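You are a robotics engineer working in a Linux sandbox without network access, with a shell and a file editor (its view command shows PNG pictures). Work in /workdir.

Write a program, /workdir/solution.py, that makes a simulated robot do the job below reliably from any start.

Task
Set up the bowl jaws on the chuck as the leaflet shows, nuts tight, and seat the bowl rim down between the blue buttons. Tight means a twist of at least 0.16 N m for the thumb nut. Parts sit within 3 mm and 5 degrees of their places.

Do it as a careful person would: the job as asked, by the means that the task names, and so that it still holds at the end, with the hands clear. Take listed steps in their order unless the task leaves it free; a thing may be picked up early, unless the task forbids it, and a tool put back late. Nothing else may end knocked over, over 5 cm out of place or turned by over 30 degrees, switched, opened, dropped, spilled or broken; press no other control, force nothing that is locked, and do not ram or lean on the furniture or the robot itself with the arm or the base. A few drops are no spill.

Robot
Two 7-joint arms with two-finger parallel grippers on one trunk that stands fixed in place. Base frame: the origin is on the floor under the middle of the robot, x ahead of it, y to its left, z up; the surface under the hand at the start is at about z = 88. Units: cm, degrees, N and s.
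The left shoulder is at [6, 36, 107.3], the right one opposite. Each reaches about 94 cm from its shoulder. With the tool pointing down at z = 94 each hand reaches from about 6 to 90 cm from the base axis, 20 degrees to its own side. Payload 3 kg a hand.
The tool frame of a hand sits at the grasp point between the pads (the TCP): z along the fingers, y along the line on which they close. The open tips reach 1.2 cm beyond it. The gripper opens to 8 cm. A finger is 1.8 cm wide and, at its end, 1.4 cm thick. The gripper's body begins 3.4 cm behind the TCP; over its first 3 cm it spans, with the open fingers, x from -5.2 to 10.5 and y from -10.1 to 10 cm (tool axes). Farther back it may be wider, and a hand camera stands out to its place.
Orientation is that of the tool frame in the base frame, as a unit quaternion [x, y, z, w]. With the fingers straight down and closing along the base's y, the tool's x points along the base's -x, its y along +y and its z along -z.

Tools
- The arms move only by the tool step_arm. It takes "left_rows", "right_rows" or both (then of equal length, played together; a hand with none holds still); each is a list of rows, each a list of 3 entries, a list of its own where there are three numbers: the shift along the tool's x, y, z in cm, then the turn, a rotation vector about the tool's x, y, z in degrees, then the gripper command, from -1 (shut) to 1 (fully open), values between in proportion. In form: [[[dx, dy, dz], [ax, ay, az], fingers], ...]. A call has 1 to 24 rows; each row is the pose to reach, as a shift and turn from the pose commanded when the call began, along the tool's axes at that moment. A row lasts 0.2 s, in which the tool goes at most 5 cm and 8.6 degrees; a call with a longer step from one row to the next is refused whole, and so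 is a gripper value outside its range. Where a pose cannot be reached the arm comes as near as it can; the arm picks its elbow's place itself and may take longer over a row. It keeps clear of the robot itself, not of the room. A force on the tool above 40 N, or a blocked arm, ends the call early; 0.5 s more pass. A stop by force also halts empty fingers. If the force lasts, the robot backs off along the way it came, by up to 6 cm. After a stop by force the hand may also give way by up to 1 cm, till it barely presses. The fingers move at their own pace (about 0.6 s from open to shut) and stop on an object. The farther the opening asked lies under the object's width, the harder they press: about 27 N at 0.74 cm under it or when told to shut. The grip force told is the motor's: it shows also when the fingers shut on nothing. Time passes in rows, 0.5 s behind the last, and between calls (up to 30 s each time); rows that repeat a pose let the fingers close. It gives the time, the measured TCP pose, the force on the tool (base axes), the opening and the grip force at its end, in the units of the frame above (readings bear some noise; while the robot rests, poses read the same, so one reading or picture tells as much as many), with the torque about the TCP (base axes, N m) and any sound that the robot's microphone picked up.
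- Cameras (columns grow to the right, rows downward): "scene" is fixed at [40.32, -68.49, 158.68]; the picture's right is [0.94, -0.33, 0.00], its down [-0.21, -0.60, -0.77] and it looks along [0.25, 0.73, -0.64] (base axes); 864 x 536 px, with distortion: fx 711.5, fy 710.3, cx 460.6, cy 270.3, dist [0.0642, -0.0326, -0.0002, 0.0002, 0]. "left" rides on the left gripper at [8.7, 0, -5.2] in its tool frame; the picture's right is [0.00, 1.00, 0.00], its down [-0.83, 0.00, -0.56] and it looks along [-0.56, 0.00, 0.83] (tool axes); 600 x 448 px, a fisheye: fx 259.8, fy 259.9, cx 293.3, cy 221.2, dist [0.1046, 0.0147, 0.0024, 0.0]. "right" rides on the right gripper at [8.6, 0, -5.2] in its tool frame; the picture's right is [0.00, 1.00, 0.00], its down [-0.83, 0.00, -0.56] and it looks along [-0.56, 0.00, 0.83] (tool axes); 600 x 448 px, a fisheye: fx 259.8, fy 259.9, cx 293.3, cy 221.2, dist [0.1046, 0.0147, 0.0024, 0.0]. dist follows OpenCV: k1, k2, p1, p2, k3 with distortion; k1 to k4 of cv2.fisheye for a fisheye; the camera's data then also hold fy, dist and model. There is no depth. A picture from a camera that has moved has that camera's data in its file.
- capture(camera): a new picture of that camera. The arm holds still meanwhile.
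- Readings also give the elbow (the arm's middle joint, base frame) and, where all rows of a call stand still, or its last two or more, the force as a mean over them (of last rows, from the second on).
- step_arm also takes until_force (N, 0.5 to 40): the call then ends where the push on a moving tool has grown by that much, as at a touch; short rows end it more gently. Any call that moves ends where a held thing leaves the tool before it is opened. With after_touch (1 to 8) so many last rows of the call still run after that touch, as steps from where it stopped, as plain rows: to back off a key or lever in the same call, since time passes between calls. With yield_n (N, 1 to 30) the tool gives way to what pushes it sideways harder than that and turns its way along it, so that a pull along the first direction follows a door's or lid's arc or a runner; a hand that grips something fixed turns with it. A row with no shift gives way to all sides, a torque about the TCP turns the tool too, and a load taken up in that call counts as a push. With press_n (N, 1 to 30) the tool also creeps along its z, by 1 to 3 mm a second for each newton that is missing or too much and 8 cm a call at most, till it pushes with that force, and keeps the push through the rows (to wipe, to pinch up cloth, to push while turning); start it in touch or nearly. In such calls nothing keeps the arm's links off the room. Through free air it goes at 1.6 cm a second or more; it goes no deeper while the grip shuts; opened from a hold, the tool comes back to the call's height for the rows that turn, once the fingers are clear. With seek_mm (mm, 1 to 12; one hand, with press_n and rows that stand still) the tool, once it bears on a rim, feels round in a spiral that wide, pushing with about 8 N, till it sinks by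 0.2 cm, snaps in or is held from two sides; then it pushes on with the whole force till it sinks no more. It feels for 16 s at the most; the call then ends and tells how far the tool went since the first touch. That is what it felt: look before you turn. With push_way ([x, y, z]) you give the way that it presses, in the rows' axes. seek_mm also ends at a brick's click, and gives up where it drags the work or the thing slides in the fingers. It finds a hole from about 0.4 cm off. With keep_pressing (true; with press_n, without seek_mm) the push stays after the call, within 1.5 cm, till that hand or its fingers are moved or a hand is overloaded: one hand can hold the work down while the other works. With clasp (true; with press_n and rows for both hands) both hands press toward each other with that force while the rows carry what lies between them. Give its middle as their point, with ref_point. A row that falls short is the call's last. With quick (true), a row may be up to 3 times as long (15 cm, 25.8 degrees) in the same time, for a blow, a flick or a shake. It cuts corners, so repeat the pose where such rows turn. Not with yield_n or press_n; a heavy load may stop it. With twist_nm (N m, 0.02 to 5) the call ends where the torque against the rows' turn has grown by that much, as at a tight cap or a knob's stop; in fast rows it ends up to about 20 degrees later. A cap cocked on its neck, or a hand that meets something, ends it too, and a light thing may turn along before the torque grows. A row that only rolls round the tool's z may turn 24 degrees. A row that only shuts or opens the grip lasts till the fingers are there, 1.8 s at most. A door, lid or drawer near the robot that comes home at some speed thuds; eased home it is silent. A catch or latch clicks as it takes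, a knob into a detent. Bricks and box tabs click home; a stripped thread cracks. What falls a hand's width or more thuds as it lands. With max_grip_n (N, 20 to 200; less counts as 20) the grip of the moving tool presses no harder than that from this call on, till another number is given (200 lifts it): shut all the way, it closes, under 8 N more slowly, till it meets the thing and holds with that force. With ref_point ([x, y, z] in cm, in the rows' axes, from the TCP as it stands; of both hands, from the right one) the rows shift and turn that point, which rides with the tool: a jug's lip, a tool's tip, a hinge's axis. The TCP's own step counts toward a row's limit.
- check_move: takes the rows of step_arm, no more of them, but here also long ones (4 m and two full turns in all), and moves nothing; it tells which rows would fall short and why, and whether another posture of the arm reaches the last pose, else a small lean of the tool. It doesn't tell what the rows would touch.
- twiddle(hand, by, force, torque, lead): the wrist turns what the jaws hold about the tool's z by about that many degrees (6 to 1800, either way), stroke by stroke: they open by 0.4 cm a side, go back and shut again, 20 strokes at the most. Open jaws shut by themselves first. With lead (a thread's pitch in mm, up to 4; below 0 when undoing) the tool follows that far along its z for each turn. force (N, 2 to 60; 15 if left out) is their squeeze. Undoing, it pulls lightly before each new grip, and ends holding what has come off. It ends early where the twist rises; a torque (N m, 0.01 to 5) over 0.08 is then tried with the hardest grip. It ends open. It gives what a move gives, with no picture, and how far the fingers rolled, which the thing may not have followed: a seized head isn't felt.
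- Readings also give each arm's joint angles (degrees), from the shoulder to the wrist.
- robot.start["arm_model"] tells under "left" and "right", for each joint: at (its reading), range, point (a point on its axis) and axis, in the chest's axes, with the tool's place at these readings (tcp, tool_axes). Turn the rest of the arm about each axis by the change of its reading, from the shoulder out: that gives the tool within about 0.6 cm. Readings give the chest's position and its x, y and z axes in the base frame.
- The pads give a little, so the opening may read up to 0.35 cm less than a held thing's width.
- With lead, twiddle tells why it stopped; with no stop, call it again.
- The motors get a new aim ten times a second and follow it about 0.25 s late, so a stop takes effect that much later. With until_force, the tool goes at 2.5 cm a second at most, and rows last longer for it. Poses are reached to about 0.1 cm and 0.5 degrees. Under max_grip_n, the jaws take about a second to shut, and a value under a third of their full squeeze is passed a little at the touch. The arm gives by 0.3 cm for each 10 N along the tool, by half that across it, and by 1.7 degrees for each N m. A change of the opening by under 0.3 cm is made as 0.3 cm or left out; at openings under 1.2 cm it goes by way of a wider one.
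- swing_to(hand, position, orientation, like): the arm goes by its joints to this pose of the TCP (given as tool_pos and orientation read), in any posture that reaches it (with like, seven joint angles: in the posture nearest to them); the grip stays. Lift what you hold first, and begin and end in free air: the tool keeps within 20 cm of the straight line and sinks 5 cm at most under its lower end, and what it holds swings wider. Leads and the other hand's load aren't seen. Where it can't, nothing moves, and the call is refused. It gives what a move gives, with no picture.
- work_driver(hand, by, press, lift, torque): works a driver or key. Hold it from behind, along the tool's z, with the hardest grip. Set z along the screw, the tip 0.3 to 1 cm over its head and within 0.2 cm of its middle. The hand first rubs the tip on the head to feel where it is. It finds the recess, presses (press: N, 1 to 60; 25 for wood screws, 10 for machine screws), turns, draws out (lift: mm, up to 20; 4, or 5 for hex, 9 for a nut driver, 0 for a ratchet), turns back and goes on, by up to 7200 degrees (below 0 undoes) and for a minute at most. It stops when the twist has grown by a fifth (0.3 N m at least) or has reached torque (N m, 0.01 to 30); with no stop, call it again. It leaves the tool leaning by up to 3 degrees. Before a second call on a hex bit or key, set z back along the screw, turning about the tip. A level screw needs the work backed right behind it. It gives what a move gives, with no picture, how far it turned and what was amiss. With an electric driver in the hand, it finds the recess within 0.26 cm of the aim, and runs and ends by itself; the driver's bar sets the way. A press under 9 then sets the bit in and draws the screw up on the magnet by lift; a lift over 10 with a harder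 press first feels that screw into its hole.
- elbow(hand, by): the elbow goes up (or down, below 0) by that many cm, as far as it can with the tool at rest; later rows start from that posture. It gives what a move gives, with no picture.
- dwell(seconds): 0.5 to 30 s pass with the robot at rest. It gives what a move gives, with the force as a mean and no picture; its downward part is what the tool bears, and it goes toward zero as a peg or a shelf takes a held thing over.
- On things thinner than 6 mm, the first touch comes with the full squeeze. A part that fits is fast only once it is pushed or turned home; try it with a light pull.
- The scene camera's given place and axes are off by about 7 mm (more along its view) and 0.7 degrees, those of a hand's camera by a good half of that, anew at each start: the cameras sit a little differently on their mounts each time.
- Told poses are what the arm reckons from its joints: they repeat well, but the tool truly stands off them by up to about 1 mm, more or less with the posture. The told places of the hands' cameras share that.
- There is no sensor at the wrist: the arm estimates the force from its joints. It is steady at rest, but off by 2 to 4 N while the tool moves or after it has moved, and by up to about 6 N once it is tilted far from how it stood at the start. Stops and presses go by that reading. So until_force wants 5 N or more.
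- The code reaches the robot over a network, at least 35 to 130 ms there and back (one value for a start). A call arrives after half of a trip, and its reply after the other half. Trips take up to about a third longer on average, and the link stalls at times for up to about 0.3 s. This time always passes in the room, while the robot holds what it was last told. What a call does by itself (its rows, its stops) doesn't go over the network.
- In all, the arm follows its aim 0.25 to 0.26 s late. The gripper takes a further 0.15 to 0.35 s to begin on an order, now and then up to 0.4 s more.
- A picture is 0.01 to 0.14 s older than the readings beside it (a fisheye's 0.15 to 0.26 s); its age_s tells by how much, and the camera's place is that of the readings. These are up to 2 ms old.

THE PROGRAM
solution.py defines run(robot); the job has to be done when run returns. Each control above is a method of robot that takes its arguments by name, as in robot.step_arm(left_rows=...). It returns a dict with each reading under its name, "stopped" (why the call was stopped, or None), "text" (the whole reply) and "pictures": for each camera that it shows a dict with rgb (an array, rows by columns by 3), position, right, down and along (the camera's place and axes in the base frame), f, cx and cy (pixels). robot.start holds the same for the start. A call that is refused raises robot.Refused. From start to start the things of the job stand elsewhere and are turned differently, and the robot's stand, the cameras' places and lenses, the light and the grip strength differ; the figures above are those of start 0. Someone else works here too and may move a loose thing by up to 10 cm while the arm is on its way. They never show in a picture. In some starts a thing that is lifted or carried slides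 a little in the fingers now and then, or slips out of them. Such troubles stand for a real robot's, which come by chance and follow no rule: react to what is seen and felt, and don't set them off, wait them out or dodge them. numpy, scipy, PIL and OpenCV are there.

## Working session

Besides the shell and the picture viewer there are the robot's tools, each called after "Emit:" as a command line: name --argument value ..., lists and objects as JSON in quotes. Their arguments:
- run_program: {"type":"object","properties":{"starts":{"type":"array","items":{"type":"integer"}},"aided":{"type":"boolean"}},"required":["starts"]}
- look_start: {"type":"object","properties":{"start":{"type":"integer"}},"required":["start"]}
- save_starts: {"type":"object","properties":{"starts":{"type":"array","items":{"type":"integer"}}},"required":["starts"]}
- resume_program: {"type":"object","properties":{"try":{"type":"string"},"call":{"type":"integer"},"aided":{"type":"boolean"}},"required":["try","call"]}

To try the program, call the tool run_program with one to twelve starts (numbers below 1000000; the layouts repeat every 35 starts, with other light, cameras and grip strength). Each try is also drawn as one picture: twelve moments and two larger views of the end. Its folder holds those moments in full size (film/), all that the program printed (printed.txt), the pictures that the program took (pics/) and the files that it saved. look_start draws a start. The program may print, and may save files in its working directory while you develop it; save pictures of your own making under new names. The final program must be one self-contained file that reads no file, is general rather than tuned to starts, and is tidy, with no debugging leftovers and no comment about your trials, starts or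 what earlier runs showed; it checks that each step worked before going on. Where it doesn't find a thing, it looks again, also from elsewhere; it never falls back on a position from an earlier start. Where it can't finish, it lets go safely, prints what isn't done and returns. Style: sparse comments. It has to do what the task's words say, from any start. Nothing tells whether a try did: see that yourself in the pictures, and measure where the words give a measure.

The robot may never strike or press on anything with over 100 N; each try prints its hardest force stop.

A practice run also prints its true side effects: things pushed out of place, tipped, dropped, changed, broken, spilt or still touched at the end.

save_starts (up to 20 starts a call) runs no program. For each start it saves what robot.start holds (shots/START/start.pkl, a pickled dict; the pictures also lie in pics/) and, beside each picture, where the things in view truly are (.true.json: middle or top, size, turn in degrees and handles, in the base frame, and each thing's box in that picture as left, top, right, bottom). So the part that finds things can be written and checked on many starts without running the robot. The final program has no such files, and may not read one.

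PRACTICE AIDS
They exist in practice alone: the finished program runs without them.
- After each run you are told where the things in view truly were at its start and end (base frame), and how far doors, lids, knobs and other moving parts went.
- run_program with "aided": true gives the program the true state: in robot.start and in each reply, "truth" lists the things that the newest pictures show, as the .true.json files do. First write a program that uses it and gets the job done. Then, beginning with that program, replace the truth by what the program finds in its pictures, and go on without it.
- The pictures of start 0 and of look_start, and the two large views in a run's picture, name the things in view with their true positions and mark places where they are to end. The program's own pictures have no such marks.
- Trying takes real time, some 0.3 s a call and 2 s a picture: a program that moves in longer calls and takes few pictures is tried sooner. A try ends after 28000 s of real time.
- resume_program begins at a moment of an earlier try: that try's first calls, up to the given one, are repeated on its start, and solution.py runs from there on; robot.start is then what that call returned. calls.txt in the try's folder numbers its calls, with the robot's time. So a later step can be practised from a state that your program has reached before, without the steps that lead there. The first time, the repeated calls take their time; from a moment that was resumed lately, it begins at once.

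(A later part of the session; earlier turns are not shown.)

```bash
cd /workdir && cat src/f_plan.py src/e_bench.py
```

```text
# Planning: where a hand fits

TILTS = (0, 8, -8, 15, -15, 22, -22, 28, -28, 34, -32, -35, -38, 40, 45, 50, 55)
WIDTH = {'jaw': 2., 'nut': 2.16, 'button': 1.76, 'bowl': 5.}
SPAN = {'jaw': 4.8, 'nut': 2.16, 'button': 3., 'bowl': 5.}
TIP_LEVEL = {'jaw': 1.05, 'nut': .22, 'button': .35, 'bowl': 6.35}
ENTRY = {'jaw': 3.5, 'nut': .95, 'button': .7, 'bowl': 1.85}
CAMERA = np.array([8.65, 0, -5.2])
STROKE, THREAD, PITCH = 290, .55, .1
CLEARANCES = (1.2, .6, .25, .05)

Grip = namedtuple('Grip', 'side pose width opening way')
Seat = namedtuple('Seat', 'pose way place')


def opening_for(width):
    return width + (1.1 if width < 3 else 1.6)


def lowest(R, low, high):
    """How far below the TCP the boxes reach."""
    side = -abs(R[2, 1]) * high[:, 1]
    return (np.minimum(low * R[2], high * R[2])[:, ::2].sum(1) + side).min()


class Room:
    """The free space round the bench's things, for one arm."""

    def __init__(self, bench, side, clearance, skip=None):
        self.bench, self.side, self.clearance = bench, side, clearance
        things = [t for t in bench.things() if t is not skip]
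        self.cloud = np.vstack([t.cloud for t in things])
        self.top = max(t.cloud[:, 2].max() for t in things if t is not bench.leaflet)
        self.tree = cKDTree(self.cloud)

    def free(self, poses, opening, load=None):
        poses = np.atleast_2d(poses)
        fine, wrists = reachable(self.side, poses, .3 + .25 * self.clearance)
        if not fine.all() or wrists[:, 2].min() < TABLE + 8 or self.tree.query(wrists)[0].min() < 8:
            return False
        boxes = hand_boxes(opening)
        margins = np.c_[[.08, .15] + [self.clearance] * (len(boxes) - 2)]
        low, high = boxes[:, 0] - margins, boxes[:, 1] + margins
        held, gap = load.cloud[::2] if load else None, min(.55, .3 + self.clearance)
        for pose, R in zip(poses, axes(poses)):
            bottom = pose[2] + lowest(R, low, high)
            points = (self.cloud[self.cloud[:, 2] > bottom] - pose[:3]) @ R
            points[:, 1] = abs(points[:, 1])
            points = points[((points > low.min(0)) & (points < high.max(0))).all(1)][:, None]
            if bottom < TABLE or ((points > low) & (points < high)).all(2).any():
                return False
            if load:
                points = held @ R.T + pose[:3]
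                if points[:, 2].min() < TABLE + .2 or self.tree.query(points, distance_upper_bound=2)[0].min() < gap:
                    return False
        return True

    def passable(self, path, opening, load=None):
        return self.free(np.vstack([between(a, b, 1., 5) for a, b in zip(path, path[1:])])[::-1], opening, load)

    def way_out(self, contact, rises, opening, load=None):
        """Poses that lead from a contact straight up to a hover and on to the travelling height."""
        if not self.free(contact, opening):
            return None
        R = axes(contact)
        boxes = hand_boxes(opening)
        depth = min(lowest(R, boxes[:, 0], boxes[:, 1]), (load.cloud @ R[2]).min() if load else 0)
        outward = polar(1, bearing(contact[:3] - self.bench.chuck.p))
        homeward, backward = polar(1, bearing(shoulder(self.side) - contact[:3])), polar(1, bearing(-R[:, 2]))
        moves = [0 * UP, 3 * homeward, 9 * homeward, 4 * outward, 8 * outward,
                 -5 * R[:, 2], 6 * backward, 11 * backward]
        for rise in rises:
            hover = shifted(contact, rise * UP)
            if not self.passable([contact, hover], opening):
                continue
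            for move in moves if rise >= 2 else moves[-3:]:
                aside = shifted(hover, move)
                gate = shifted(aside, UP * max(0., self.top + 2 - depth - aside[2]))
                if self.passable([hover, aside, gate], opening, load):
                    return [hover, aside, gate]
        return None

    def crossing(self, a, b, opening, load=None):
        """Poses from a to b above the work, or by way of the free air before the robot."""
        inward = polar(1, bearing(shoulder(self.side) - (a + b)[:3] / 2))
        routes = []
        for lift in (0 * UP, 3 * UP + 4 * inward, 7 * UP + 10 * inward):
            routes += [[shifted((a + b) / 2, lift)], [shifted(a, lift), shifted(b, lift)]]
        routes.append([np.r_[(q[:2] + shoulder(self.side)[:2] * .4) / 1.4, 114, q[3], 0, q[5]] for q in (a, b)])
        first, last = routes[-1]
        routes.append([np.r_[first[:3], a[3:]], first, last, np.r_[last[:3], b[3:]]])
        routes.append([shifted(a, 5 * UP), *routes[-1], shifted(b, 5 * UP)])
        return next(([*via, b] for via in routes if self.passable([a, *via, b], opening, load)), None)


def fingertip_drop(tilt):
    return 1.2 * abs(np.cos(np.radians(tilt))) + .9 * abs(np.sin(np.radians(tilt)))


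def upright_tilt(load):
    """The hand's tilt at which the held thing stands upright."""
    return np.degrees(np.arctan2(load.R[0, 2], -load.R[2, 2]))


def resting_tilt(load):
    """The hand's tilt at which the held thing can be laid on the table."""
    tilt = upright_tilt(load) + 90 * (load.kind == 'button')
    return (tilt + 45) % 180 - 45 if load.kind in ('nut', 'button') else tilt


def holds(thing, tilt):
    """Ways to take the thing with that tilt, as (TCP, yaw, width, cost)."""
    width, drop = WIDTH[thing.kind], fingertip_drop(tilt) * UP
    if thing.kind == 'jaw':
        return [(thing.carry(polar(x, 0, TIP_LEVEL['jaw'])) + drop, thing.yaw + yaw + flip, width, cost)
                for x, yaw, width, cost in ((STUD_R, 0, width, 0), (3.4, 90, 4.14, 25)) for flip in (0, 180)]
    if thing.lying:
        along = fingertip_drop(90 - abs(tilt)) - .5 if thing.kind == 'button' else 0
        point = thing.middle + along * thing.R[:, 2] + drop - UP * (width / 2 - .22)
        return [(point, thing.yaw + flip, width, 0) for flip in (0, 180)]
    point = thing.middle + drop + UP * (TIP_LEVEL[thing.kind] - MIDDLE[thing.kind][2])
    shorts = (0, .5 * np.sign(tilt)) if abs(tilt) > 25 else (0,)
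    asides = (0, 2.3, -2.3) if abs(tilt) > 20 and thing.kind == 'nut' else (0,)
    return [(point + polar(short, yaw) + polar(aside, yaw + 90), yaw, width, 40 * abs(short) + 15 * abs(aside))
            for short, aside, yaw in itertools.product(shorts, asides, range(0, 360, 10))]


def taken(thing, p, R):
    """The thing in the tool frame once the fingers have drawn it to their middle."""
    load = thing.held_by(p, R)
    return load if thing.kind == 'jaw' else load.nudged([0, -load.middle[1], 0])


def seat_pose(side, load, place, like):
    """The hand pose that puts the held thing in its place, with the yaw of another pose if that is free."""
    angles = like[3:] if load.kind == 'nut' else np.array([like[3], upright_tilt(load), 0])
    if load.kind == 'jaw':
        yaw = angles[0] + place.yaw - bearing(axes(np.r_[0, 0, 0, angles]) @ load.R[:, 0])
        angles[0] = easy_yaw(side, place.middle, yaw)
    middle = place.middle + UP * THREAD * (load.kind == 'nut')
    return np.r_[middle - axes(np.r_[0, 0, 0, angles]) @ load.middle, angles]


class Planner:
    """Chooses how to take one thing and where the hand then puts it."""

    def __init__(self, bench, clearance, thing=None):
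        self.bench, self.clearance, self.seats, self.onward = bench, clearance, {}, {}
        self.rooms = {side: Room(bench, side, clearance, thing) for side in (1, -1)}

    def options(self, thing, tilts=TILTS):
        """Hand poses on the thing that are within reach, the easiest first, as (side, pose, width)."""
        found, doubt = [], 12 * self.bench.failures(thing)
        for side, tilt in itertools.product((1, -1), tilts):
            ways = holds(thing, tilt)
            poses = np.array([[*point, easy_yaw(side, point, yaw), tilt, 0] for point, yaw, _, _ in ways])
            for pose, fine, (_, _, width, cost) in zip(poses, reachable(side, poses, .3)[0], ways):
                cost += abs(tilt) + abs(pose[3] - bearing(pose[:3] - shoulder(side)) + 20 * side) / 30
                cost += norm(self.bench.chuck.p - shoulder(side)) / 4 + rng.uniform(0, doubt)
                found += [(cost, side, pose, width)] * bool(fine)
        return [option[1:] for option in sorted(found, key=lambda option: option[0])]

    def grip(self, thing, side, pose, width):
        R, load = axes(pose), taken(thing, pose[:3], axes(pose))
        opening = opening_for(width) + 2 * norm(load.p - thing.held_by(pose[:3], R).p)
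        way = self.rooms[side].way_out(pose, (3.2, 2.2, 4.5, 1.35), opening, load)
        if way and (self.clearance < 1 or self.bench.line_free(way[0][:3] + R @ CAMERA, thing)):
            return Grip(side, pose, width, opening, way)
        return None

    def seat(self, side, load, place):
        room, opening, tilt = self.rooms[side], opening_for(WIDTH[load.kind]), upright_tilt(load)
        heading = bearing(place.middle - shoulder(side))
        if load.kind == 'nut':
            likes = [(heading, -lean, 45 * side - STROKE / 2) for lean in range(7)] * bool(abs(tilt) < 7)
        elif load.kind == 'jaw':
            likes = [(heading, 0, 0)] * bool(abs(load.R[1, 0]) < .5)
        else:
            likes = [(heading + side * a, 0, 0) for a in sorted(range(-195, 106, 15), key=lambda a: abs(a + 20))]
        for like in likes:
            pose = seat_pose(side, load, place, np.r_[0, 0, 0, like])
            way = room.way_out(pose, [max(2, ENTRY[load.kind] + .9)], opening, load)
            if way and (load.kind != 'nut' or room.passable([pose, pose + [0, 0, 0, 0, 0, STROKE]], opening)):
                return Seat(pose, way, place)
        return None

    def direct(self, thing, places):
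        """A grip from which the thing can go straight to one of the places, and that place."""
        if thing.lean > (135 if thing.kind == 'button' else 45):
            return None
        options = self.options(thing, (0,) if thing.kind == 'nut' else TILTS)
        options = [option for option in options if option[2] == WIDTH[thing.kind]]
        blocked = set()
        for place, (i, (side, pose, width)) in itertools.product(places, enumerate(options)):
            load = taken(thing, pose[:3], axes(pose))
            key = id(place), side, round(upright_tilt(load)), round(load.R[0, 0]) * (thing.kind == 'jaw')
            if i not in blocked and self.seats.get(key, True):
                self.seats[key] = self.seats.get(key) or self.seat(side, load, place)
                if self.seats[key]:
                    grip = self.grip(thing, side, pose, width)
                    if grip:
                        return grip, place
                    blocked.add(i)
        return None

    def spots(self, side, load, stands):
        """Where a thing may be laid down, the best first. A nut is safest on the jaws, far from the table's edge."""
        bench, tree = self.bench, self.rooms[side].tree
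        nearer = min((shoulder(1), shoulder(-1)), key=lambda s: norm(s - bench.chuck.p))
        spots = level_grid(bench.chuck.p - 50, bench.chuck.p + 50, TABLE, 4).reshape(-1, 3)
        spots = [s for s in spots if bench.inland(s) > 0 and bench.from_chuck(s) > 16]
        spots.sort(key=lambda s: max(norm(s - shoulder(side)), norm(s - nearer), 66)
                   - min(tree.query(s)[0], 9) - 1.2 * min(bench.inland(s), 7))
        raised = [jaw.carry(polar(HOLE_R, 0, PLATE - SLIDE)) for jaw in bench.mounted('jaw')]
        raised = [s for s in raised if stands and load.kind == 'nut' and all(norm(t.p - s) > 4 for t in bench.loose)]
        return sorted(raised, key=lambda s: norm(s - shoulder(side))) + spots

    def lay_down(self, side, load, width, places, patience=200):
        """A free spot from which the held thing can be taken to one of the places, if any."""
        room, wanted, limit = self.rooms[side], resting_tilt(load), min(200, len(self.onward) + patience)
        tilt = np.clip(wanted, -38, 45)
        stands = abs(tilt - wanted) <= 5
        for spot, a in itertools.product(self.spots(side, load, stands), sorted(range(-195, 106, 30), key=abs)):
            pose = np.array([0, 0, 0, bearing(spot - shoulder(side)) + side * a, tilt, 0])
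            R = axes(pose)
            pose[:3] = spot - R @ load.middle
            pose[2] = spot[2] + max(-(load.cloud @ R[2]).min(), fingertip_drop(tilt) + .12)
            laid = load.mapped(pose[:3], R)
            key = *spot, round(laid.yaw / 20) * (load.kind in ('jaw', 'button'))
            if not self.onward.get(key, len(self.onward) < limit) or not reachable(side, pose, .3)[0][0]:
                continue
            if spot[2] < SLIDE and (self.bench.inland(*laid.cloud[::7]) < 0
                                    or room.tree.query(laid.cloud)[0].min() < 2.5):
                continue
            way = room.way_out(pose, [3.2], opening_for(width), load)
            if way and key not in self.onward:
                self.onward[key] = not stands or not places or bool(self.direct(settled(laid), places))
            if way and self.onward[key]:
                return Seat(pose, way, laid if stands else None)
        return None

    def relay(self, thing, places):
        """A grip from which the thing can be laid down in a handier place or posture."""
        tried = set()
        for side, pose, width in self.options(thing):
            key = side, pose[4], width
            grip = key not in tried and self.grip(thing, side, pose, width)
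            if grip:
                if self.lay_down(side, taken(thing, pose[:3], axes(pose)), width, places, 40):
                    return grip, None
                tried.add(key)
        return None

    def graspable(self, thing):
        return any(self.grip(thing, *option) for option in self.options(thing)[:120])

    def drag(self, thing):
        """A rough pinch by which a thing that cannot be taken is slid to where it can, and that slide's end."""
        opening, roomy, better = SPAN[thing.kind] + 1.2, Planner(self.bench, CLEARANCES[1], thing), {}
        for side, pose in pinches(thing, opening):
            room = self.rooms[side]
            way = room.way_out(pose, (3.2, 2.2), opening)
            for far, aside in itertools.product((5, 8, 12), (0, 30, -30, 60, -60, 90, -90)) if way else ():
                shift, key = polar(far, bearing(shoulder(side) - thing.p) + aside), (side, far, aside)
                if key not in better:
                    trail = np.vstack([thing.cloud + k * shift for k in np.linspace(.15, 1, 9)])
                    better[key] = (room.tree.query(trail)[0].min() > .8 and self.bench.inland(thing.middle + shift) > 0
                                   and roomy.graspable(thing.nudged(shift)))
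                end = shifted(pose, shift + .1 * UP)
                out = better[key] and room.passable([pose, end], opening) and room.way_out(end, (3.2, 2.2), opening)
                if out:
                    return Grip(side, pose, None, opening, way), Seat(end, out, None)
        return None


def pinches(thing, opening):
    """Hand poses within reach that pinch the thing anyhow, the plainest first, as (side, pose)."""
    centre, found = thing.carry(polar(3.4, 0)) if thing.kind == 'jaw' else thing.middle, []
    level = thing.cloud[:, 2].min() + {'jaw': 1.05, 'bowl': 6.35}.get(thing.kind, .14)
    fingers = hand_boxes(opening)[:1]
    for side, short in itertools.product((1, -1), (.7, 1.3)):
        poses = np.array([[*centre, easy_yaw(side, centre, yaw), tilt, roll] for tilt, yaw, roll in itertools.product(
            TILTS + (37,), range(0, 360, 10), (0, 8, -8, 16, -16, 24, -24))])
        for pose, R in zip(poses, axes(poses)):
            pose[:3] -= short * R[:, 2]
            pose[2] = level - lowest(R, fingers[:, 0], fingers[:, 1])
        slants = abs(axes(poses)[:, 2, 1])
        found += [(abs(pose[4]) + 200 * (slant + short), side, pose) for pose, slant, fine
                  in zip(poses, slants, reachable(side, poses, .3)[0]) if fine and slant * opening < .6]
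    return [option[1:] for option in sorted(found, key=lambda option: option[0])]


def shuts_in(bench, place, thing):
    """Whether a jaw in that place would leave the hand no room to take a loose one."""
    later = copy.copy(bench)
    later.fitted, later.loose = bench.fitted + [place], [t for t in bench.loose if t.kind != 'jaw']
    return not Planner(later, CLEARANCES[1]).graspable(thing)


def plan(bench, kind):
    """The next thing, its grip and its goal: its place, None if it is laid down first, or the end of a slide."""
    for bowl, clearance in itertools.product(bench.known('bowl'), CLEARANCES):
        in_the_way = kind != 'bowl' and bowl.p[2] > SLIDE and bench.failures(bowl) < 2
        found = in_the_way and Planner(bench, clearance, bowl).relay(bowl, [])
        if found:
            return bowl, *found
    things = [t for t in bench.loose if t.kind == kind]
    things.sort(key=lambda t: (bench.failures(t), not t.lying,
                               -bench.from_chuck(t.p) if kind == 'button' else t.middle[0]))
    vacant, (wide, fair, tight, _) = bench.vacant(kind), CLEARANCES
    victims = [[t for t in things if kind == 'jaw' and shuts_in(bench, place, t)] for place in vacant]
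    things.sort(key=lambda t: not any(t in shut for shut in victims))
    for choosy, (clearance, how) in itertools.product((True, False)[not any(victims):], (
            (wide, 'direct'), (fair, 'direct'), (wide, 'relay'), (fair, 'relay'), (tight, 'direct'), (tight, 'relay'))):
        for thing in things:
            places = [place for place, shut in zip(vacant, victims) if not choosy or set(shut) <= {thing}]
            if places and (how == 'direct' or clearance == tight or kind != 'button' or thing.lean > 45):
                found = getattr(Planner(bench, clearance, thing), how)(thing, places)
                if found:
                    return thing, *found
    for clearance, thing in itertools.product(CLEARANCES[1:], things):
        found = thing.cloud[:, 2].min() < TABLE + .3 and (kind != 'button' or thing.lying)
        found = found and Planner(bench, clearance, thing).drag(thing)
        if found:
            return thing, *found
    return None


# The bench: what is where

GOOD = {'jaw': .31, 'chuck': .35, 'nut': .55, 'button': .55, 'bowl': .45}
ATTITUDES = {
    'nut': [(np.eye(3), .6)] + [(turn(UP * a) @ turn([0, 90, 0]), 1.08) for a in range(0, 180, 45)],
    'button': [(np.eye(3), .92), (turn([180, 0, 0]), .93)]
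              + [(turn(UP * a) @ turn([0, 90, 0]), .88) for a in range(0, 360, 45)],
}


def with_middle(kind, middle, R):
    return Thing(kind, middle - R @ MIDDLE[kind], R)


def settled(thing):
    """The thing as it rests once it is let go on the table or on the jaws."""
    laid = with_middle(thing.kind, thing.middle, turn(UP * thing.yaw) @ turn([0, 90 * (thing.kind == 'button'), 0]))
    return laid.nudged(UP * ((PLATE if thing.middle[2] > PLATE else TABLE) - laid.cloud[:, 2].min()))


class Bench:
    def __init__(self, chuck, leaflet):
        self.chuck, self.leaflet, self.rack = chuck, leaflet, None
        self.loose, self.fitted, self.tried, self.ground = [], [], [], None

    def things(self):
        return [self.chuck, self.leaflet] + [self.rack] * bool(self.rack) + self.loose + self.fitted

    def known(self, kind):
        return [t for t in self.loose + self.fitted if t.kind == kind]

    def mounted(self, kind):
        return [t for t in self.fitted if t.kind == kind]

    def forget(self, thing):
        (self.loose if thing in self.loose else self.fitted).remove(thing)

    def failures(self, thing):
        return sum(norm(thing.middle - point) < 1.5 for point in self.tried)

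    def from_chuck(self, point):
        return norm((point - self.chuck.p)[:2])

    def line_free(self, eye, thing):
        large = [t for t in self.things() if t.kind not in ('nut', 'button', 'rack')
                 and (t.kind != thing.kind or norm(t.middle - thing.middle) > 4)]
        ray, points = thing.middle - eye, np.vstack([t.cloud for t in large]) - eye
        along = points @ ray / norm(ray)
        off = norm(np.cross(points, ray), axis=1) / norm(ray)
        return not ((off < .9) & (along > 0) & (along < norm(ray) - 2.5)).any()

    def shows(self, view, thing, share=.5):
        return view.sees(thing.cloud).mean() > share and self.line_free(view.p, thing)

    def refit(self, views, thing, shift, share=.5, askew=False):
        """The thing as it fits the nearest clear views, if it rests as before or else askew."""
        views = [v for v in views if self.shows(v, thing, share)]
        spin = 8 * shift if thing.kind == 'jaw' else 15 * thing.lying
        views = sorted(views, key=lambda v: norm(v.p - thing.middle))[:3]
        seen = fit(views, thing, (shift, shift, .5 * shift * askew, 10 * askew, 10 * askew, spin))
        seen.views = views
        return seen

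    def postures(self, kind, view, pixel):
        """The ways in which a nut or button seen at this pixel may be resting, the usual one first."""
        spot = view.on_level(pixel, PLATE + .8)
        on_plate = self.mounted('jaw') and self.from_chuck(spot) < JAW_R
        if on_plate and kind == 'nut' and any(norm(spot - stud.p) < 2.6 for stud in self.places('nut')):
            return []
        on_rack = self.rack and (abs((view.on_level(pixel, RACK + .8) - self.rack.p) @ self.rack.R)[:2] < (5, 10)).all()
        supports = [RACK] * bool(on_rack or kind == 'button' and not self.rack) + [TABLE] + [PLATE] * bool(on_plate)
        return [with_middle(kind, view.on_level(pixel, z + height), R)
                for z in supports for R, height in ATTITUDES[kind]
                if not (kind == 'button' and R[2, 2] > .5 and z == TABLE)
                and (self.rack or z == TABLE or R[2, 2] > .5)]

    def identify(self, views, guesses):
        """The guess that fits best; the upright posture wins a near tie."""
        found = []
        for guess in guesses:
            perched = guess.kind != 'nut' and guess.lean < 10 and guess.p[2] > SLIDE
            found.append(self.refit(views, guess, 1.2 if guess.kind == 'bowl' else .5, askew=perched))
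            if found[0].score > .82:
                break
        return max(found, key=lambda t: t.score + .06 * (t.lean < 10))

    def candidates(self, kind, views):
        if kind == 'jaw':
            low, high = self.chuck.p[:2] + [-26, -55], self.chuck.p[:2] + [42, 55]
            for score, x, y, yaw in match_shape(views, kind, [SECTOR], TABLE + .8, range(-180, 180, 8), low, high)[:20]:
                if score > .45:
                    yield [Thing(kind, (x, y, TABLE), turn(UP * yaw))]
            return
        if kind == 'bowl':
            yield [place.nudged(UP) for place in self.vacant(kind)]
        for view in views:
            mask = np.uint8((view.mask(kind) > .5) & (view.clear > 0))
            for thing in self.known(kind):
                hull = cv2.convexHull(view.project(thing.cloud).astype(np.int32))
                cv2.fillConvexPoly(mask, hull, 0)
                cv2.polylines(mask, [hull], True, 0, 4)
            _, _, stats, centres = cv2.connectedComponentsWithStats(cv2.morphologyEx(mask, cv2.MORPH_OPEN, None))
            for area, pixel in zip(stats[1:, cv2.CC_STAT_AREA], centres[1:]):
                place = view.on_level(pixel, TABLE + MIDDLE[kind][2])
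                size = np.sqrt(area) * norm(place - view.p) / view.f[0]
                if kind == 'bowl' and 7 < size < 20:
                    yield [with_middle(kind, place, np.eye(3))]
                elif kind != 'bowl' and .9 < size < 6 and norm(place - view.p) < 65:
                    yield self.postures(kind, view, pixel)

    def discover(self, kind, views):
        """Adds things of that kind that the views show and that are not known yet; True if none is missing."""
        apart, found = {'jaw': 5., 'bowl': 10.}.get(kind, 1.5), []
        for guesses in self.candidates(kind, views):
            guesses = [g for g in guesses if self.from_chuck(g.p) < 65 and g.middle[0] > self.chuck.p[0] - 22]
            if guesses and (kind == 'jaw' or all(norm(g.middle - t.middle) > apart for g in guesses for t in found)):
                thing = self.identify(views, guesses)
                found += [thing] * bool(thing.score > GOOD[kind])
        for thing in sorted(found, key=lambda t: -t.score):
            others = self.known(kind)
            if len(others) < COUNT[kind] and all(norm(thing.middle - t.middle) > apart for t in others):
                self.loose.append(thing)
                LOG('  found', SHOW(thing))  # dev
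        return len(self.known(kind)) == COUNT[kind]

    def take_stock(self):
        """Notes the buttons' rack, and the stretch of table on which parts have been seen to lie."""
        standing = np.float32([t.p[:2] for t in self.loose if t.kind == 'button' and t.lean < 10])
        if len(standing) > 4:
            centre, (a, b), angle = cv2.minAreaRect(standing)
            self.rack = Thing('rack', (*centre, TABLE), turn(UP * (angle + 90 * (a > b))))
        self.ground = cv2.convexHull(np.float32(np.vstack([t.cloud[:, :2] for t in self.loose + [self.chuck]])))

    def inland(self, *points):
        """How far the outermost of the points lies within that stretch of table."""
        return min(cv2.pointPolygonTest(self.ground, (float(x), float(y)), True) for x, y, _ in points)

    def places(self, kind):
        """Where things of that kind belong, in the order that leaves the most room for the rest."""
        if kind == 'jaw':
            places = [Thing(kind, self.chuck.p + UP * (SLIDE - TABLE), self.chuck.R @ turn(UP * a))
                      for a in range(0, 360, 90)]
        elif kind == 'nut':
            places = [Thing(kind, jaw.carry(polar(STUD_R, 0, BOSS - SLIDE))) for jaw in self.places('jaw')]
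        elif kind == 'button':
            places = [Thing(kind, jaw.carry(polar(HOLE_R, a, PLATE - SLIDE)))
                      for jaw in self.mounted('jaw') for a in (-22.5, 22.5)]
        else:
            ring = [button.p for button in self.places('button')]
            places = [Thing(kind, np.mean(ring, 0))] if ring else []
        rest = [t.p for t in self.loose if t.kind == kind == 'button'] or [UP]
        return sorted(places, key=lambda t: -norm(t.middle - min(rest, key=self.from_chuck)))

    def vacant(self, kind):
        return [place for place in self.places(kind)
                if all(norm(place.middle - t.middle) > 2 for t in self.mounted(kind))]
```

```bash
cd /workdir && cat src/a_shapes.py src/d_arm.py; cat dev/sum.py; ls; ls tries 2>/dev/null | tail -3
```

```text
"""Fits four jaws, four thumb nuts, eight buttons and the bowl to the chuck, in the leaflet's order.

Lengths are in cm and angles in degrees. A hand pose is (x, y, z, yaw, tilt, roll): at yaw 0 the
camera is on the robot's side, and a positive tilt leans the fingers toward the camera.
"""
import contextlib
import copy
import itertools
from collections import namedtuple

import cv2
import numpy as np
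from scipy.optimize import least_squares
from scipy.spatial import cKDTree
from scipy.spatial.transform import Rotation

TABLE = 88.0
RACK = TABLE + 1.5
SLIDE = TABLE + 8.9
PLATE = SLIDE + 0.8
BOSS = SLIDE + 2.0
STUD_R, HOLE_R, JAW_R = 4.3, 8.6, 11.4
COUNT = {'jaw': 4, 'nut': 4, 'button': 8, 'bowl': 1}
UP = np.array([0., 0., 1.])
norm = np.linalg.norm
rng = np.random.default_rng(0)


class Mishap(Exception):
    """A step failed and can be tried anew."""


class GiveUp(Exception):
    """The job cannot be finished."""


def turn(vector):
    return Rotation.from_rotvec(vector, degrees=True).as_matrix()


def spin_of(R):
    return Rotation.from_matrix(R).as_rotvec(degrees=True)


def polar(r, angle, z=0.):
    return np.array([r * np.cos(np.radians(angle)), r * np.sin(np.radians(angle)), z])


def bearing(v):
    return np.degrees(np.arctan2(v[1], v[0]))


def wrap(angle):
    return (angle + 180) % 360 - 180


def axes(pose):
    angles = np.asarray(pose, float)[..., 3:] + [0, 180, 0]
    return Rotation.from_euler('ZYZ', angles, degrees=True).as_matrix()


def shifted(pose, by):
    return np.r_[pose[:3] + by, pose[3:]]


# Shapes. An edge sample is a point, its tangent and the direction from which it can be seen.

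def circle(r, z, n, at=(0, 0, 0), span=(0, 360)):
    angles = span[0] + (span[1] - span[0]) * (np.arange(n) + .5) / n
    return np.array([np.r_[polar(r, a, z) + at, polar(1, a + 90), UP] for a in angles])


def prism(corners, low, high, step=.45):
    corners, out = np.array(corners, float)[:, :2], []
    for a, b in zip(corners, np.roll(corners, -1, 0)):
        n = max(1, round(norm(b - a) / step))
        t = np.r_[(b - a) / norm(b - a), 0]
        for k in (np.arange(n) + .5) / n:
            p = a + (b - a) * k
            out += [np.r_[p, high, t, UP], np.r_[p, low, t, np.cross(t, UP)]]
    return np.array(out)


def slab(corners, low, high, step=.6):
    outline = np.array(corners, np.float32)[:, :2].copy()
    grid = itertools.product(*(np.arange(a, b, step) for a, b in zip(outline.min(0), outline.max(0))))
    inside = [p for p in grid if cv2.pointPolygonTest(outline, (float(p[0]), float(p[1])), False) > 0]
    return np.vstack([prism(corners, low, high)[:, :3]] + [[*p, z] for p in inside for z in (low, high)])


def turned(profile, step, at=(0, 0, 0)):
    profile, out = np.array(profile, float), []
    for a, b in zip(profile, profile[1:]):
        for r, z in np.linspace(a, b, int(norm(b - a) / step) + 2)[:-1]:
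            out.append(circle(r, z, int(2 * np.pi * r / step) + 1, at)[:, :3])
    return np.vstack(out + [circle(*profile[-1], 8, at)[:, :3]])


def rectangle(x0, x1, half):
    return [(x0, -half), (x1, -half), (x1, half), (x0, half)]


def fourfold(samples):
    return np.vstack([(samples.reshape(-1, 3) @ turn(UP * a).T).reshape(samples.shape) for a in (0, 90, 180, 270)])


SECTOR = [(1.2, -.92)] + [polar(JAW_R, a)[:2] for a in np.linspace(-44, 44, 19)] + [(1.2, .92)]
RUNNER = prism(rectangle(1.2, 7.5, 1.1), 7.82, 8.74)
PROFILE = {
    'nut': [(1.0, 0), (1.08, .08), (1.08, 1.1), (1.0, 1.18)],
    'button': [(.79, 0), (.87, .08), (.87, 1.44), (.61, 1.83)],
    'bowl': [(7.6, 0), (7.66, .6), (7.62, 1.5), (7.42, 2.5), (7.03, 3.5), (6.23, 4.5), (5.15, 5.3), (3.9, 5.85)],
}
FOOT = [(2.5, 6.15), (2.5, 7.2), (0, 7.2)]
PEG = [(0, -.7), (.3, -.7), (.3, 0)]
RINGS = {kind: np.vstack([circle(r, z, 36)[:, :3] for r, z in p]) for kind, p in PROFILE.items()}
EDGES = {
    'jaw': np.vstack([prism(SECTOR, 0, .8), prism(rectangle(1.32, 5.46, 1.), .8, 2., .3)]
                     + [circle(.32, 2., 10, (x, 0, 0)) for x in (2.1, STUD_R)]
                     + [circle(.36, .77, 10, polar(r, a)) for r in (6.8, HOLE_R, 10.4) for a in (-22.5, 22.5)]),
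    'chuck': fourfold(np.vstack([RUNNER[(RUNNER[:, 2] > 8.5) | (RUNNER[:, 0] > 5.7)],
                                 circle(5.55, 8.55, 10, span=(18, 72))])),
    'nut': circle(.32, 1.15, 10),
    'button': np.zeros((0, 9)),
    'bowl': circle(2.48, 7.15, 48),
    'leaflet': np.array([[0, y, 0, 0, 1, 0, *UP] for y in range(-20, 21)]
                        + [[.5 * z, y, z, .5, 0, 1, *UP] for z in range(1, 26) for y in (-21, 21)]),
}
CLOUD = {
    'jaw': np.vstack([slab(SECTOR, 0, .8), slab(rectangle(1.3, 5.5, 1.), 1.4, 2.)]),
    'chuck': np.vstack([turned([(6.2, 0), (6.2, 1), (5.6, 1), (5.6, 8.7), (0, 8.7)], 1.), fourfold(np.vstack([
        slab(rectangle(1.2, 7.5, 1.1), 8., 8.9), turned([(.3, 8.9), (.3, 12.4)], .5, (STUD_R, 0, 0)),
        turned([(.3, 8.9), (.2, 10.4)], .5, (2.1, 0, 0))]))]),
    'nut': turned(PROFILE['nut'] + [(0, 1.2)], .5),
    'button': turned(PEG + PROFILE['button'] + [(0, 1.85)], .5),
    'bowl': turned(PROFILE['bowl'] + FOOT, .8),
    'rack': slab(rectangle(-4.6, 4.6, 9.5), .5, 1.5),
    'leaflet': np.array([[.5 * z, y, z] for z in np.arange(0, 29, 1.2) for y in np.linspace(-21.1, 21.1, 36)]),
}
MIDDLE = {'jaw': (STUD_R, 0, 1.4), 'nut': (0, 0, .6), 'button': (0, 0, .92), 'bowl': (0, 0, 3.6)}


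class Thing:
    def __init__(self, kind, p, R=np.eye(3)):
        self.kind, self.p, self.R = kind, np.array(p, float), R
        self.score, self.views, self.turns, self.tight = 0., [], 0., False

    @property
    def middle(self):
        return self.carry(np.array(MIDDLE.get(self.kind, (0, 0, 0))))

    @property
    def yaw(self):
        return bearing(self.R[:, 2 if self.lying else 0])

    @property
    def lean(self):
        return np.degrees(np.arccos(np.clip(self.R[2, 2], -1, 1)))

    @property
    def lying(self):
        return 45 < self.lean < 135

    @property
    def cloud(self):
        return self.carry(CLOUD[self.kind])

    def carry(self, points):
        return points @ self.R.T + self.p

    def mapped(self, p, R):
        other = copy.copy(self)
        other.p, other.R = p + R @ self.p, R @ self.R
        return other

    def held_by(self, p, R):
        return self.mapped(-R.T @ p, R.T)

    def nudged(self, shift, spin=(0, 0, 0)):
        R = turn(spin)
        return self.mapped(self.middle + shift - R @ self.middle, R)


def hand_boxes(width):
    """The hand as boxes in the tool frame, mirrored in y: fingers, body, side block, camera and wrist."""
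    y = width / 2
    return np.array([
        [(-.9, y, -1), (.9, y + 1.4, 1.2)], [(-1.05, y + .2, -3.6), (1.05, y + 2.6, -.9)],
        [(-2.05, -1, -5.2), (2.05, 10.3, -3.6)], [(-2.55, -1, -7.5), (2.55, 10.3, -5.2)],
        [(-3.15, -1, -15), (3.15, 10.3, -7.5)], [(-5.2, -1, -8.7), (-2.5, 1.6, -4.7)],
        [(8.6, -1, -5.8), (9.75, 1.3, -5.2)], [(7.8, -1, -6.4), (10.2, 1.3, -5.8)],
        [(7.1, -1, -8.9), (10.75, 1.3, -6.4)], [(5, -1, -9.4), (8, .5, -7.6)], [(2.5, -1, -10.3), (5.2, .5, -8.5)],
        [(-4.6, -1, -30), (4.6, 4.6, -10.7)]])


# Arms

def shoulder(side):
    return np.array([6, 36 * side, 107.3])


def easy_yaw(side, point, yaw):
    """The same direction, counted so that it lies in the wrist's range at that point."""
    middle = bearing(point[:3] - shoulder(side)) - 45 * side
    return middle + wrap(yaw - middle)


def reachable(side, poses, spare):
    """Whether the arm, elbow up, takes each pose with so much reach to spare; and its wrist's place."""
    poses = np.atleast_2d(poses)
    R = axes(poses)
    z = R[:, :, 2]
    flange = poses[:, :3] - 20.7 * z - shoulder(side)
    forearm = flange / norm(flange, axis=1, keepdims=True)
    for _ in range(6):
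        out = forearm - (forearm * z).sum(1, keepdims=True) * z
        out /= norm(out, axis=1, keepdims=True) + 1e-9
        wrist = flange - 8.8 * out
        far, heading = norm(wrist, axis=1), np.arctan2(wrist[:, 1], wrist[:, 0])
        bend = np.arccos(np.clip((39.28 ** 2 + far ** 2 - 32.66 ** 2) / (2 * 39.28 * far), -1, 1))
        pitch = np.arcsin(wrist[:, 2] / far) - bend - np.radians(12.1)
        forearm = np.c_[np.cos(pitch) * np.cos(heading), np.cos(pitch) * np.sin(heading), np.sin(pitch)]
    j6 = np.degrees(np.arccos((forearm * z).sum(1) * .999999))
    j5 = np.degrees(np.arccos((np.cross(out, z) * np.c_[-np.sin(heading), np.cos(heading), 0 * far]).sum(1) * .999999))
    rough = poses[:, 3] - poses[:, 5] - np.degrees(heading)
    exact = np.degrees(np.arctan2((R[:, :, 1] * -out).sum(1), (R[:, :, 0] * -out).sum(1)))
    j7 = side * (rough + wrap(exact - rough))
    fine = (far < 71.94 - spare) & (far > 26) & (j6 > 16) & (j6 < 168) & (j5 < 125) & (j7 > -201) & (j7 < 111)
    return fine, wrist + shoulder(side)


def between(a, b, step, angle):
    """Poses from a (left out) to b, at most so far apart."""
    d = np.array(b, float) - a
    R = axes(a + d * np.linspace(0, 1, 49)[:, None])
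    spin = 48 * norm(spin_of(R[:-1].transpose(0, 2, 1) @ R[1:]), axis=1).max()
    n = max(1, int(np.ceil(max(norm(d[:3]) / step, spin / angle) - 1e-6)))
    return a + d * np.arange(1, n + 1)[:, None] / n


class Arm:
    def __init__(self, robot, name):
        self.robot, self.name, self.side = robot, name, 1 if name == 'left' else -1
        self.eye, self.reply = Eye(), robot.start
        self.load = self.origin = self.way = None
        self.home = np.array([38., 46 * self.side, 120, 0, 0, 0])
        self.opening = min(8., self.read('width'))
        self.pose = np.zeros(6)
        self.resync()

    def read(self, what):
        return self.reply[f'{self.name}_{what}']

    @property
    def tool(self):
        return self.read('tool_pos') + self.eye.offset, Rotation.from_quat(self.read('orientation')).as_matrix()

    def resync(self, push=0):
        """Takes the measured pose as the present one; under a push the arm's aim lies lower."""
        p, R = self.tool
        self.commanded = p - .05 * push * UP, R
        self.pose = np.r_[p, self.pose[3:5], self.pose[5] + spin_of(axes(self.pose).T @ R)[2]]

    def play(self, poses, opening=None, **options):
        """Sends the poses as rows, the present one first; returns why the arm was stopped, if it was."""
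        self.opening = self.opening if opening is None else opening
        askew = spin_of(self.commanded[1].T @ axes(self.pose))
        if norm(askew) > 6:
            self.send(np.zeros((24, 3)), np.linspace(0, askew, 24))
            self.commanded = self.commanded[0], axes(self.pose)
        for i in range(0, len(poses), 24):
            part, (p, R) = np.array(poses[i:i + 24]), self.commanded
            stopped = self.send((part[:, :3] - p) @ R, spin_of(R.T @ axes(part)), **options)
            LOG('   ', self.name[0], self.reply['time'], len(part), part[-1].round(2), options, 'err', (self.tool[0] - part[-1][:3]).round(2), spin_of(axes(part[-1]).T @ self.tool[1]).round(1), 'F', self.read('wrist_force'), 'J', np.round(self.read('joint angles')).astype(int), 'w', self.read('width'), NOTES(self.reply))  # dev
            self.pose, self.commanded = part[-1], (part[-1, :3], axes(part[-1]))
            p, R = self.tool
            if 'press_n' not in options and (norm(p - self.pose[:3]) > .9 or norm(spin_of(R.T @ axes(self.pose))) > 5):
                stopped = stopped or 'the arm fell short'
            if stopped or 'press_n' in options:
                self.pose = part[np.argmin(norm(part[:, :3] - p, axis=1) + 10 * norm(axes(part) - R, axis=(1, 2)))]
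                self.resync(0 if stopped else options['press_n'])
            if stopped:
                return stopped
        return None

    def send(self, shifts, spins, **options):
        rows = [[shift.tolist(), spin.tolist(), self.opening / 4 - 1] for shift, spin in zip(shifts, spins)]
        self.reply = self.robot.step_arm(**{f'{self.name}_rows': rows}, **options)
        return self.reply['stopped']

    @property
    def winding(self):
        return abs(self.read('joint angles')[2])

    def unwind(self):
        """Brings the arm, which stands at home, back to its plain posture."""
        quaternion = Rotation.from_matrix(axes(self.home)).as_quat()
        with contextlib.suppress(self.robot.Refused):
            self.reply = self.robot.swing_to(hand=self.name, position=self.home[:3].tolist(),
                                             orientation=quaternion.tolist(), like=[-17, -41, 0, 135, 0, 86, -17])
        LOG('  unwind', self.name, self.reply['time'], self.read('joint angles'), NOTES(self.reply))  # dev
        self.resync()

    def follow(self, path, step=4.5, opening=None, **options):
        poses = [self.pose]
        for goal in np.array(path, float):
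            if norm(goal - poses[-1]) > 1e-3:
                poses += [*between(poses[-1], goal, step, 7.8), goal]
        return self.play(poses + poses[-1:], opening, **options)

    def rolled(self, at, to, pace=23.5):
        """Poses that lead to a point nearby and then roll the hand there."""
        rolls = np.r_[np.linspace(self.pose[5], to, int(abs(to - self.pose[5]) / pace) + 2), to]
        return [np.r_[at, self.pose[3:5], roll] for roll in rolls]

    def press(self, force, poses, **options):
        down = (-self.commanded[1][2]).tolist()
        return self.play(poses, press_n=force, push_way=down, **options)

    def fingers(self, opening, **options):
        return self.play([self.pose], opening, **options)

    def look(self):
        return self.view(self.robot.capture(camera=self.name)['pictures'][self.name])

    def view(self, picture):
        p, R = self.tool
        KEEP(self, picture)  # dev
        return View(picture, self.eye, (p - self.eye.offset, R), self.read('width'))
import sys,re,glob
for d in sorted(sum([glob.glob(f'/workdir/runs/{a}*') for a in sys.argv[1:]],[])):
    out=[]; kind=''; n=0; nut=''
    for l in open(d+'/log.txt'):
        w=l.split()
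        if not w: continue
        if w[0]=='FETCH':
            kind=w[1]; n=0; to=l.split(' to ')[1]
            if 'None' in to: out.append(kind[:2]+'>')
            elif len(to.strip('[]\n ').split())==6: out.append(kind[:2]+'DRAG')
            if 'lean=0.0' not in l: out.append(kind[:2]+'L'+re.search(r'lean=(\d+)',l)[1])
        elif w[0]=='depth' and float(w[1])>.25: out.append(f'{kind[:2]}:d{w[1]}')
        elif w[:2]==['in','hand']:
            v=[float(x) for x in re.search(r'\[(.*)\]',l)[1].split()]; t=float(w[-3])
            if max(map(abs,v))>.22 or abs(t)>5: out.append(f'{kind[:2]}:hand({v[0]},{v[2]},{t};{w[-2]},{w[-1]})')
        elif w[0]=='stroke': nut=int(w[1])
        elif w[:2]==['sits','nut'] and nut!='': out.append(f'n{nut}'); nut=''
        elif w[0]=='MISHAP': out.append('['+re.sub(r'stopped in row \d+ \((.)\w+ hand\): the ',r'ST\1 ',' '.join(w[1:])).replace('is not where it was','moved').replace(' out of the fingers','')[:38]+']')
        if 'passed its limit' in l and w[0] in 'lr': out.append('F40@'+w[1])
    print(d.split('/')[-1],' '.join(out))
dev
pics
runs
shots
solution.py
src
start0
tmp
```

```bash
cd /workdir && ls runs | tail -4; python dev/sum.py 041; for d in runs/041*; do echo == $d; awk '/FETCH bowl/{f=1} f' $d/log.txt | grep -v '^ *[lr] ' | cut -c1-150 | head -60; done
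```

```text
039_start170
040_start170
041_start172
041_start50
041_start172 [a jaw moved] n12 n10 nu> n11 nu> [a nut slipped] nu> nuL90 nu:hand(-0.01,0.49,-3.2;0.8,0.81) [a nut came off at a light pull and was] n14 bu:hand(-0.03,0.25,-0.0;0.85,0.86) bu:hand(0.05,0.27,0.0;0.73,0.75) bo:d1.44 [a bowl did not stay in its place] boL6 bo:d0.94 [a bowl did not stay in its place] boL7 [a bowl slipped] boL8 bo:hand(0.12,-0.73,0.8;0.25,0.33) bo:d0.99 [a bowl did not stay in its place] boL6 bo:d1.0 bu> buL2 bu> buL180 [a button moved] buL90 [a button did not stay in its place] bu> buL3 bu> buL180 [a button moved] buL90 bu> buL3 bu> buL180 [a button moved] buL90 bu:d0.35 [a button did not stay in its place] bu> buL3 bu:hand(0.14,-0.28,-0.0;0.69,0.71) bu> buL180 [the fingers missed a button] buL90 buL3 [a button did not stay in its place] buL2 buL2 buL2 [a button did not stay in its place] buL2 bu:d0.63 [a button did not stay in its place] bu> buL4 bu> buL180 [a button moved] buL90 [a button did not stay in its place] bu> buL1 bu> buL180 [the fingers missed a button] buL90 [a button did not stay in its place] bu> buL2 bu> buL180 buL90 [a button did not stay in its place] buL4 [a button did not stay in its place] buL5 [a button did not stay in its place] buL1 [a button did not stay in its place] buL1 [a button did not stay in its place] buL1 bu:d0.72 [a button did not stay in its place] buL3 [a button did not stay in its place]
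041_start50 ja:d3.38 ja> ja> nu> n10 nu> n10 nu> n10 nu> n10 bo:d1.73 [a bowl did not stay in its place] boL8 bo:hand(0.02,0.94,7.6;0.24,0.31) bo:d1.16 [a bowl did not stay in its place] boL6 bo:hand(0.02,-1.15,-3.0;0.22,0.33) bo:d1.06 [a bowl did not stay in its place] boL6 bo:hand(0.02,-1.05,-2.8;0.21,0.36) bo:d0.8 [a bowl did not stay in its place] boL6 bo:d0.87 bu> buL4 bu> buL180 [a button moved] buL90 [a button did not stay in its place] bu> buL5 bu> buL180 [a button moved] buL90 [a button did not stay in its place] bu> buL3 bu> buL180 bu> buL180 bu> buL180 [a button moved] buL90 [no free way for the arm] [no free way for the arm] [no free way for the arm] [no free way for the arm] [no free way for the arm] [no free way for the arm]
== runs/041_start172
FETCH bowl p=[73.27 -8.7  88.  ] yaw=0.0 lean=0.0 s=0.58 -1 [73.3 -8.7 95.7 50.  -8.   0. ] to [ 70.52  10.   101.3 ]
  unwind left 1681.2 [-14.8, -40.6, -1.8, 136.7, -1.1, 83.9, -15.9] 
    view 85 right
  before grip bowl p=[73.3  -8.62 88.  ] yaw=0.0 lean=0.0 s=0.58 [0.03 0.08 0.  ]
    view 86 right
  in hand [-0.01  0.06  0.02] tilt 0.0 0.61 0.61
  depth 1.44
INJECT perch
    view 87 right
  sits bowl p=[70.58  9.98 97.93] yaw=-0.0 lean=0.9 s=0.18 [ 0.01 -0.02  0.23]
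MISHAP a bowl did not stay in its place
    view 88 right
  found bowl p=[70.92 10.53 98.62] yaw=-0.2 lean=6.8 s=0.60
FETCH bowl p=[70.92 10.53 98.62] yaw=-0.2 lean=6.8 s=0.60 1 [ 70.6  10.2 106.1 -40.    0.    0. ] to [ 70.52  10.   101.3 ]
    view 89 left
  before grip bowl p=[71.01 10.43 98.62] yaw=-0.2 lean=6.8 s=0.63 [ 0.09 -0.1   0.  ]
    view 90 left
  in hand [0.   0.02 0.02] tilt 0.4 0.23 0.28
  depth 0.94
    view 91 left
  sits bowl p=[70.68 10.12 97.82] yaw=-0.0 lean=2.3 s=0.29 [0.04 0.06 0.12]
MISHAP a bowl did not stay in its place
    view 92 left
  found bowl p=[70.73 10.73 98.72] yaw=-0.1 lean=7.3 s=0.62
FETCH bowl p=[70.73 10.73 98.72] yaw=-0.1 lean=7.3 s=0.62 1 [ 70.6  10.3 106.2 -80.    0.    0. ] to [ 70.52  10.   101.3 ]
    view 93 left
  before grip bowl p=[70.68 10.67 98.72] yaw=-0.1 lean=7.3 s=0.63 [-0.05 -0.06  0.  ]
MISHAP a bowl slipped out of the fingers
    view 94 left
  found bowl p=[70.6  10.6  98.81] yaw=0.0 lean=8.0 s=0.64
FETCH bowl p=[70.6  10.6  98.81] yaw=0.0 lean=8.0 s=0.64 1 [ 70.6  10.1 106.3 -30.    0.    0. ] to [ 70.52  10.   101.3 ]
    view 95 left
  before grip bowl p=[70.6  10.64 98.81] yaw=0.0 lean=8.0 s=0.62 [0.   0.04 0.  ]
    view 96 left
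  in hand [ 0.12  0.02 -0.73] tilt 0.8 0.25 0.33
  depth 0.99
    view 97 left
  sits bowl p=[70.47 10.14 97.81] yaw=-0.0 lean=0.7 s=0.29 [-0.07  0.1   0.11]
MISHAP a bowl did not stay in its place
    view 98 left
  found bowl p=[70.48 10.82 98.69] yaw=0.1 lean=6.7 s=0.63
FETCH bowl p=[70.48 10.82 98.69] yaw=0.1 lean=6.7 s=0.63 1 [ 70.6  10.4 106.2 -40.    0.    0. ] to [ 70.52  10.   101.3 ]
    view 99 left
  before grip bowl p=[70.48 10.82 98.69] yaw=0.1 lean=6.7 s=0.62 [-0.01 -0.    0.  ]
    view 100 left
  in hand [-0.    0.1  -0.02] tilt 0.3 0.4 0.44
  depth 1.0
    view 101 left
  sits bowl p=[70.52  9.87 97.7 ] yaw=0.0 lean=0.6 s=0.66 [-0.03 -0.11  0.  ]
    view 102 left
    view 103 left
  sits bowl p=[70.5   9.9  97.73] yaw=-0.0 lean=0.6 s=0.58 [-0.05 -0.11  0.03]
  sits button p=[73.98 17.96 97.56] yaw=0.0 lean=2.1 s=0.95 [ 0.12  0.06 -0.14]
INJECT flag
  sits button p=[67.2  17.95 97.31] yaw=-0.0 lean=1.8 s=0.96 [-0.05  0.03 -0.39]
  sits button p=[62.51 13.47 97.65] yaw=0.0 lean=0.6 s=0.72 [-0.08  0.11 -0.05]
  sits button p=[62.44  6.75 97.29] yaw=0.0 lean=0.3 s=1.00 [-0.08 -0.02 -0.41]
  sits button p=[67.21  1.95 97.7 ] yaw=0.0 lean=1.1 s=0.86 [-0.01 -0.1  -0.  ]
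    view 104 left
    view 105 left
== runs/041_start50
FETCH bowl p=[ 80.72 -10.16  88.  ] yaw=0.0 lean=0.0 s=0.61 1 [ 80.7 -10.2  95.8 -50.  -28.    0. ] to [ 75.69  14.89 101.3 ]
    view 81 left
  before grip bowl p=[ 80.73 -10.21  88.  ] yaw=0.0 lean=0.0 s=0.57 [ 0.01 -0.05  0.  ]
    view 82 left
  in hand [-0.03  0.06 -0.04] tilt 0.5 0.59 0.62
  depth 1.73
INJECT perch
    view 83 left
  sits bowl p=[75.79 14.94 97.73] yaw=-0.0 lean=1.7 s=0.21 [ 0.03 -0.03  0.03]
MISHAP a bowl did not stay in its place
    view 84 left
  found bowl p=[76.54 15.48 98.99] yaw=-0.2 lean=8.0 s=0.50
FETCH bowl p=[76.54 15.48 98.99] yaw=-0.2 lean=8.0 s=0.50 1 [ 76.1  15.3 106.5 -40.    0.    0. ] to [ 75.69  14.89 101.3 ]
  unwind left 1547.0 [-14.9, -40.7, -1.7, 136.9, -1.2, 83.7, -16.1] 
    view 85 left
  before grip bowl p=[76.55 15.44 98.99] yaw=-0.2 lean=8.0 s=0.55 [ 0.   -0.05  0.  ]
    view 86 left
  in hand [0.02 0.02 0.94] tilt 7.6 0.24 0.31
  depth 1.16
    view 87 left
  sits bowl p=[75.99 15.17 97.7 ] yaw=-0.0 lean=1.6 s=0.30 [ 0.2   0.23 -0.  ]
MISHAP a bowl did not stay in its place
    view 88 left
  found bowl p=[76.03 15.86 98.78] yaw=-0.0 lean=6.0 s=0.59
FETCH bowl p=[76.03 15.86 98.78] yaw=-0.0 lean=6.0 s=0.59 1 [ 76.   15.5 106.3 -30.    0.    0. ] to [ 75.69  14.89 101.3 ]
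    view 89 left
  before grip bowl p=[76.   15.82 98.78] yaw=-0.0 lean=6.0 s=0.57 [-0.03 -0.04  0.  ]
    view 90 left
  in hand [ 0.02  0.04 -1.15] tilt -3.0 0.22 0.33
  depth 1.06
    view 91 left
  sits bowl p=[75.81 15.11 97.87] yaw=-0.0 lean=1.4 s=0.30 [0.05 0.16 0.17]
MISHAP a bowl did not stay in its place
    view 92 left
  found bowl p=[75.79 15.7  98.72] yaw=0.0 lean=6.1 s=0.56
FETCH bowl p=[75.79 15.7  98.72] yaw=0.0 lean=6.1 s=0.56 1 [ 75.8  15.3 106.2 -30.    0.    0. ] to [ 75.69  14.89 101.3 ]
    view 93 left
  before grip bowl p=[75.78 15.7  98.72] yaw=0.0 lean=6.1 s=0.58 [-0.01  0.    0.  ]
    view 94 left
  in hand [ 0.02  0.06 -1.05] tilt -2.8 0.21 0.36
  depth 0.8
    view 95 left
  sits bowl p=[75.64 15.11 97.76] yaw=-0.0 lean=1.6 s=0.31 [-0.14  0.17  0.06]
MISHAP a bowl did not stay in its place
    view 96 left
  found bowl p=[75.57 15.75 98.61] yaw=-0.0 lean=6.6 s=0.64
FETCH bowl p=[75.57 15.75 98.61] yaw=-0.0 lean=6.6 s=0.64 1 [  75.6   15.3  106.1 -100.     0.     0. ] to [ 75.69  14.89 101.3 ]
    view 97 left
  before grip bowl p=[75.54 15.66 98.61] yaw=-0.0 lean=6.6 s=0.60 [-0.03 -0.09  0.  ]
    view 98 left
  in hand [-0.    0.   -0.08] tilt 1.9 0.59 0.59
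  depth 0.87
    view 99 left
  sits bowl p=[75.82 14.91 97.68] yaw=0.0 lean=0.4 s=0.66 [ 0.11  0.04 -0.02]
    view 100 left
    view 101 left
  sits bowl p=[75.71 14.95 97.73] yaw=-0.0 lean=0.7 s=0.54 [-0.    0.02  0.03]
  sits button p=[79.12 22.69 97.57] yaw=0.0 lean=3.1 s=0.94 [ 0.07 -0.06 -0.13]
INJECT flag
  sits button p=[72.36 22.71 97.49] yaw=-0.0 lean=2.6 s=0.96 [-0.04 -0.07 -0.21]
```

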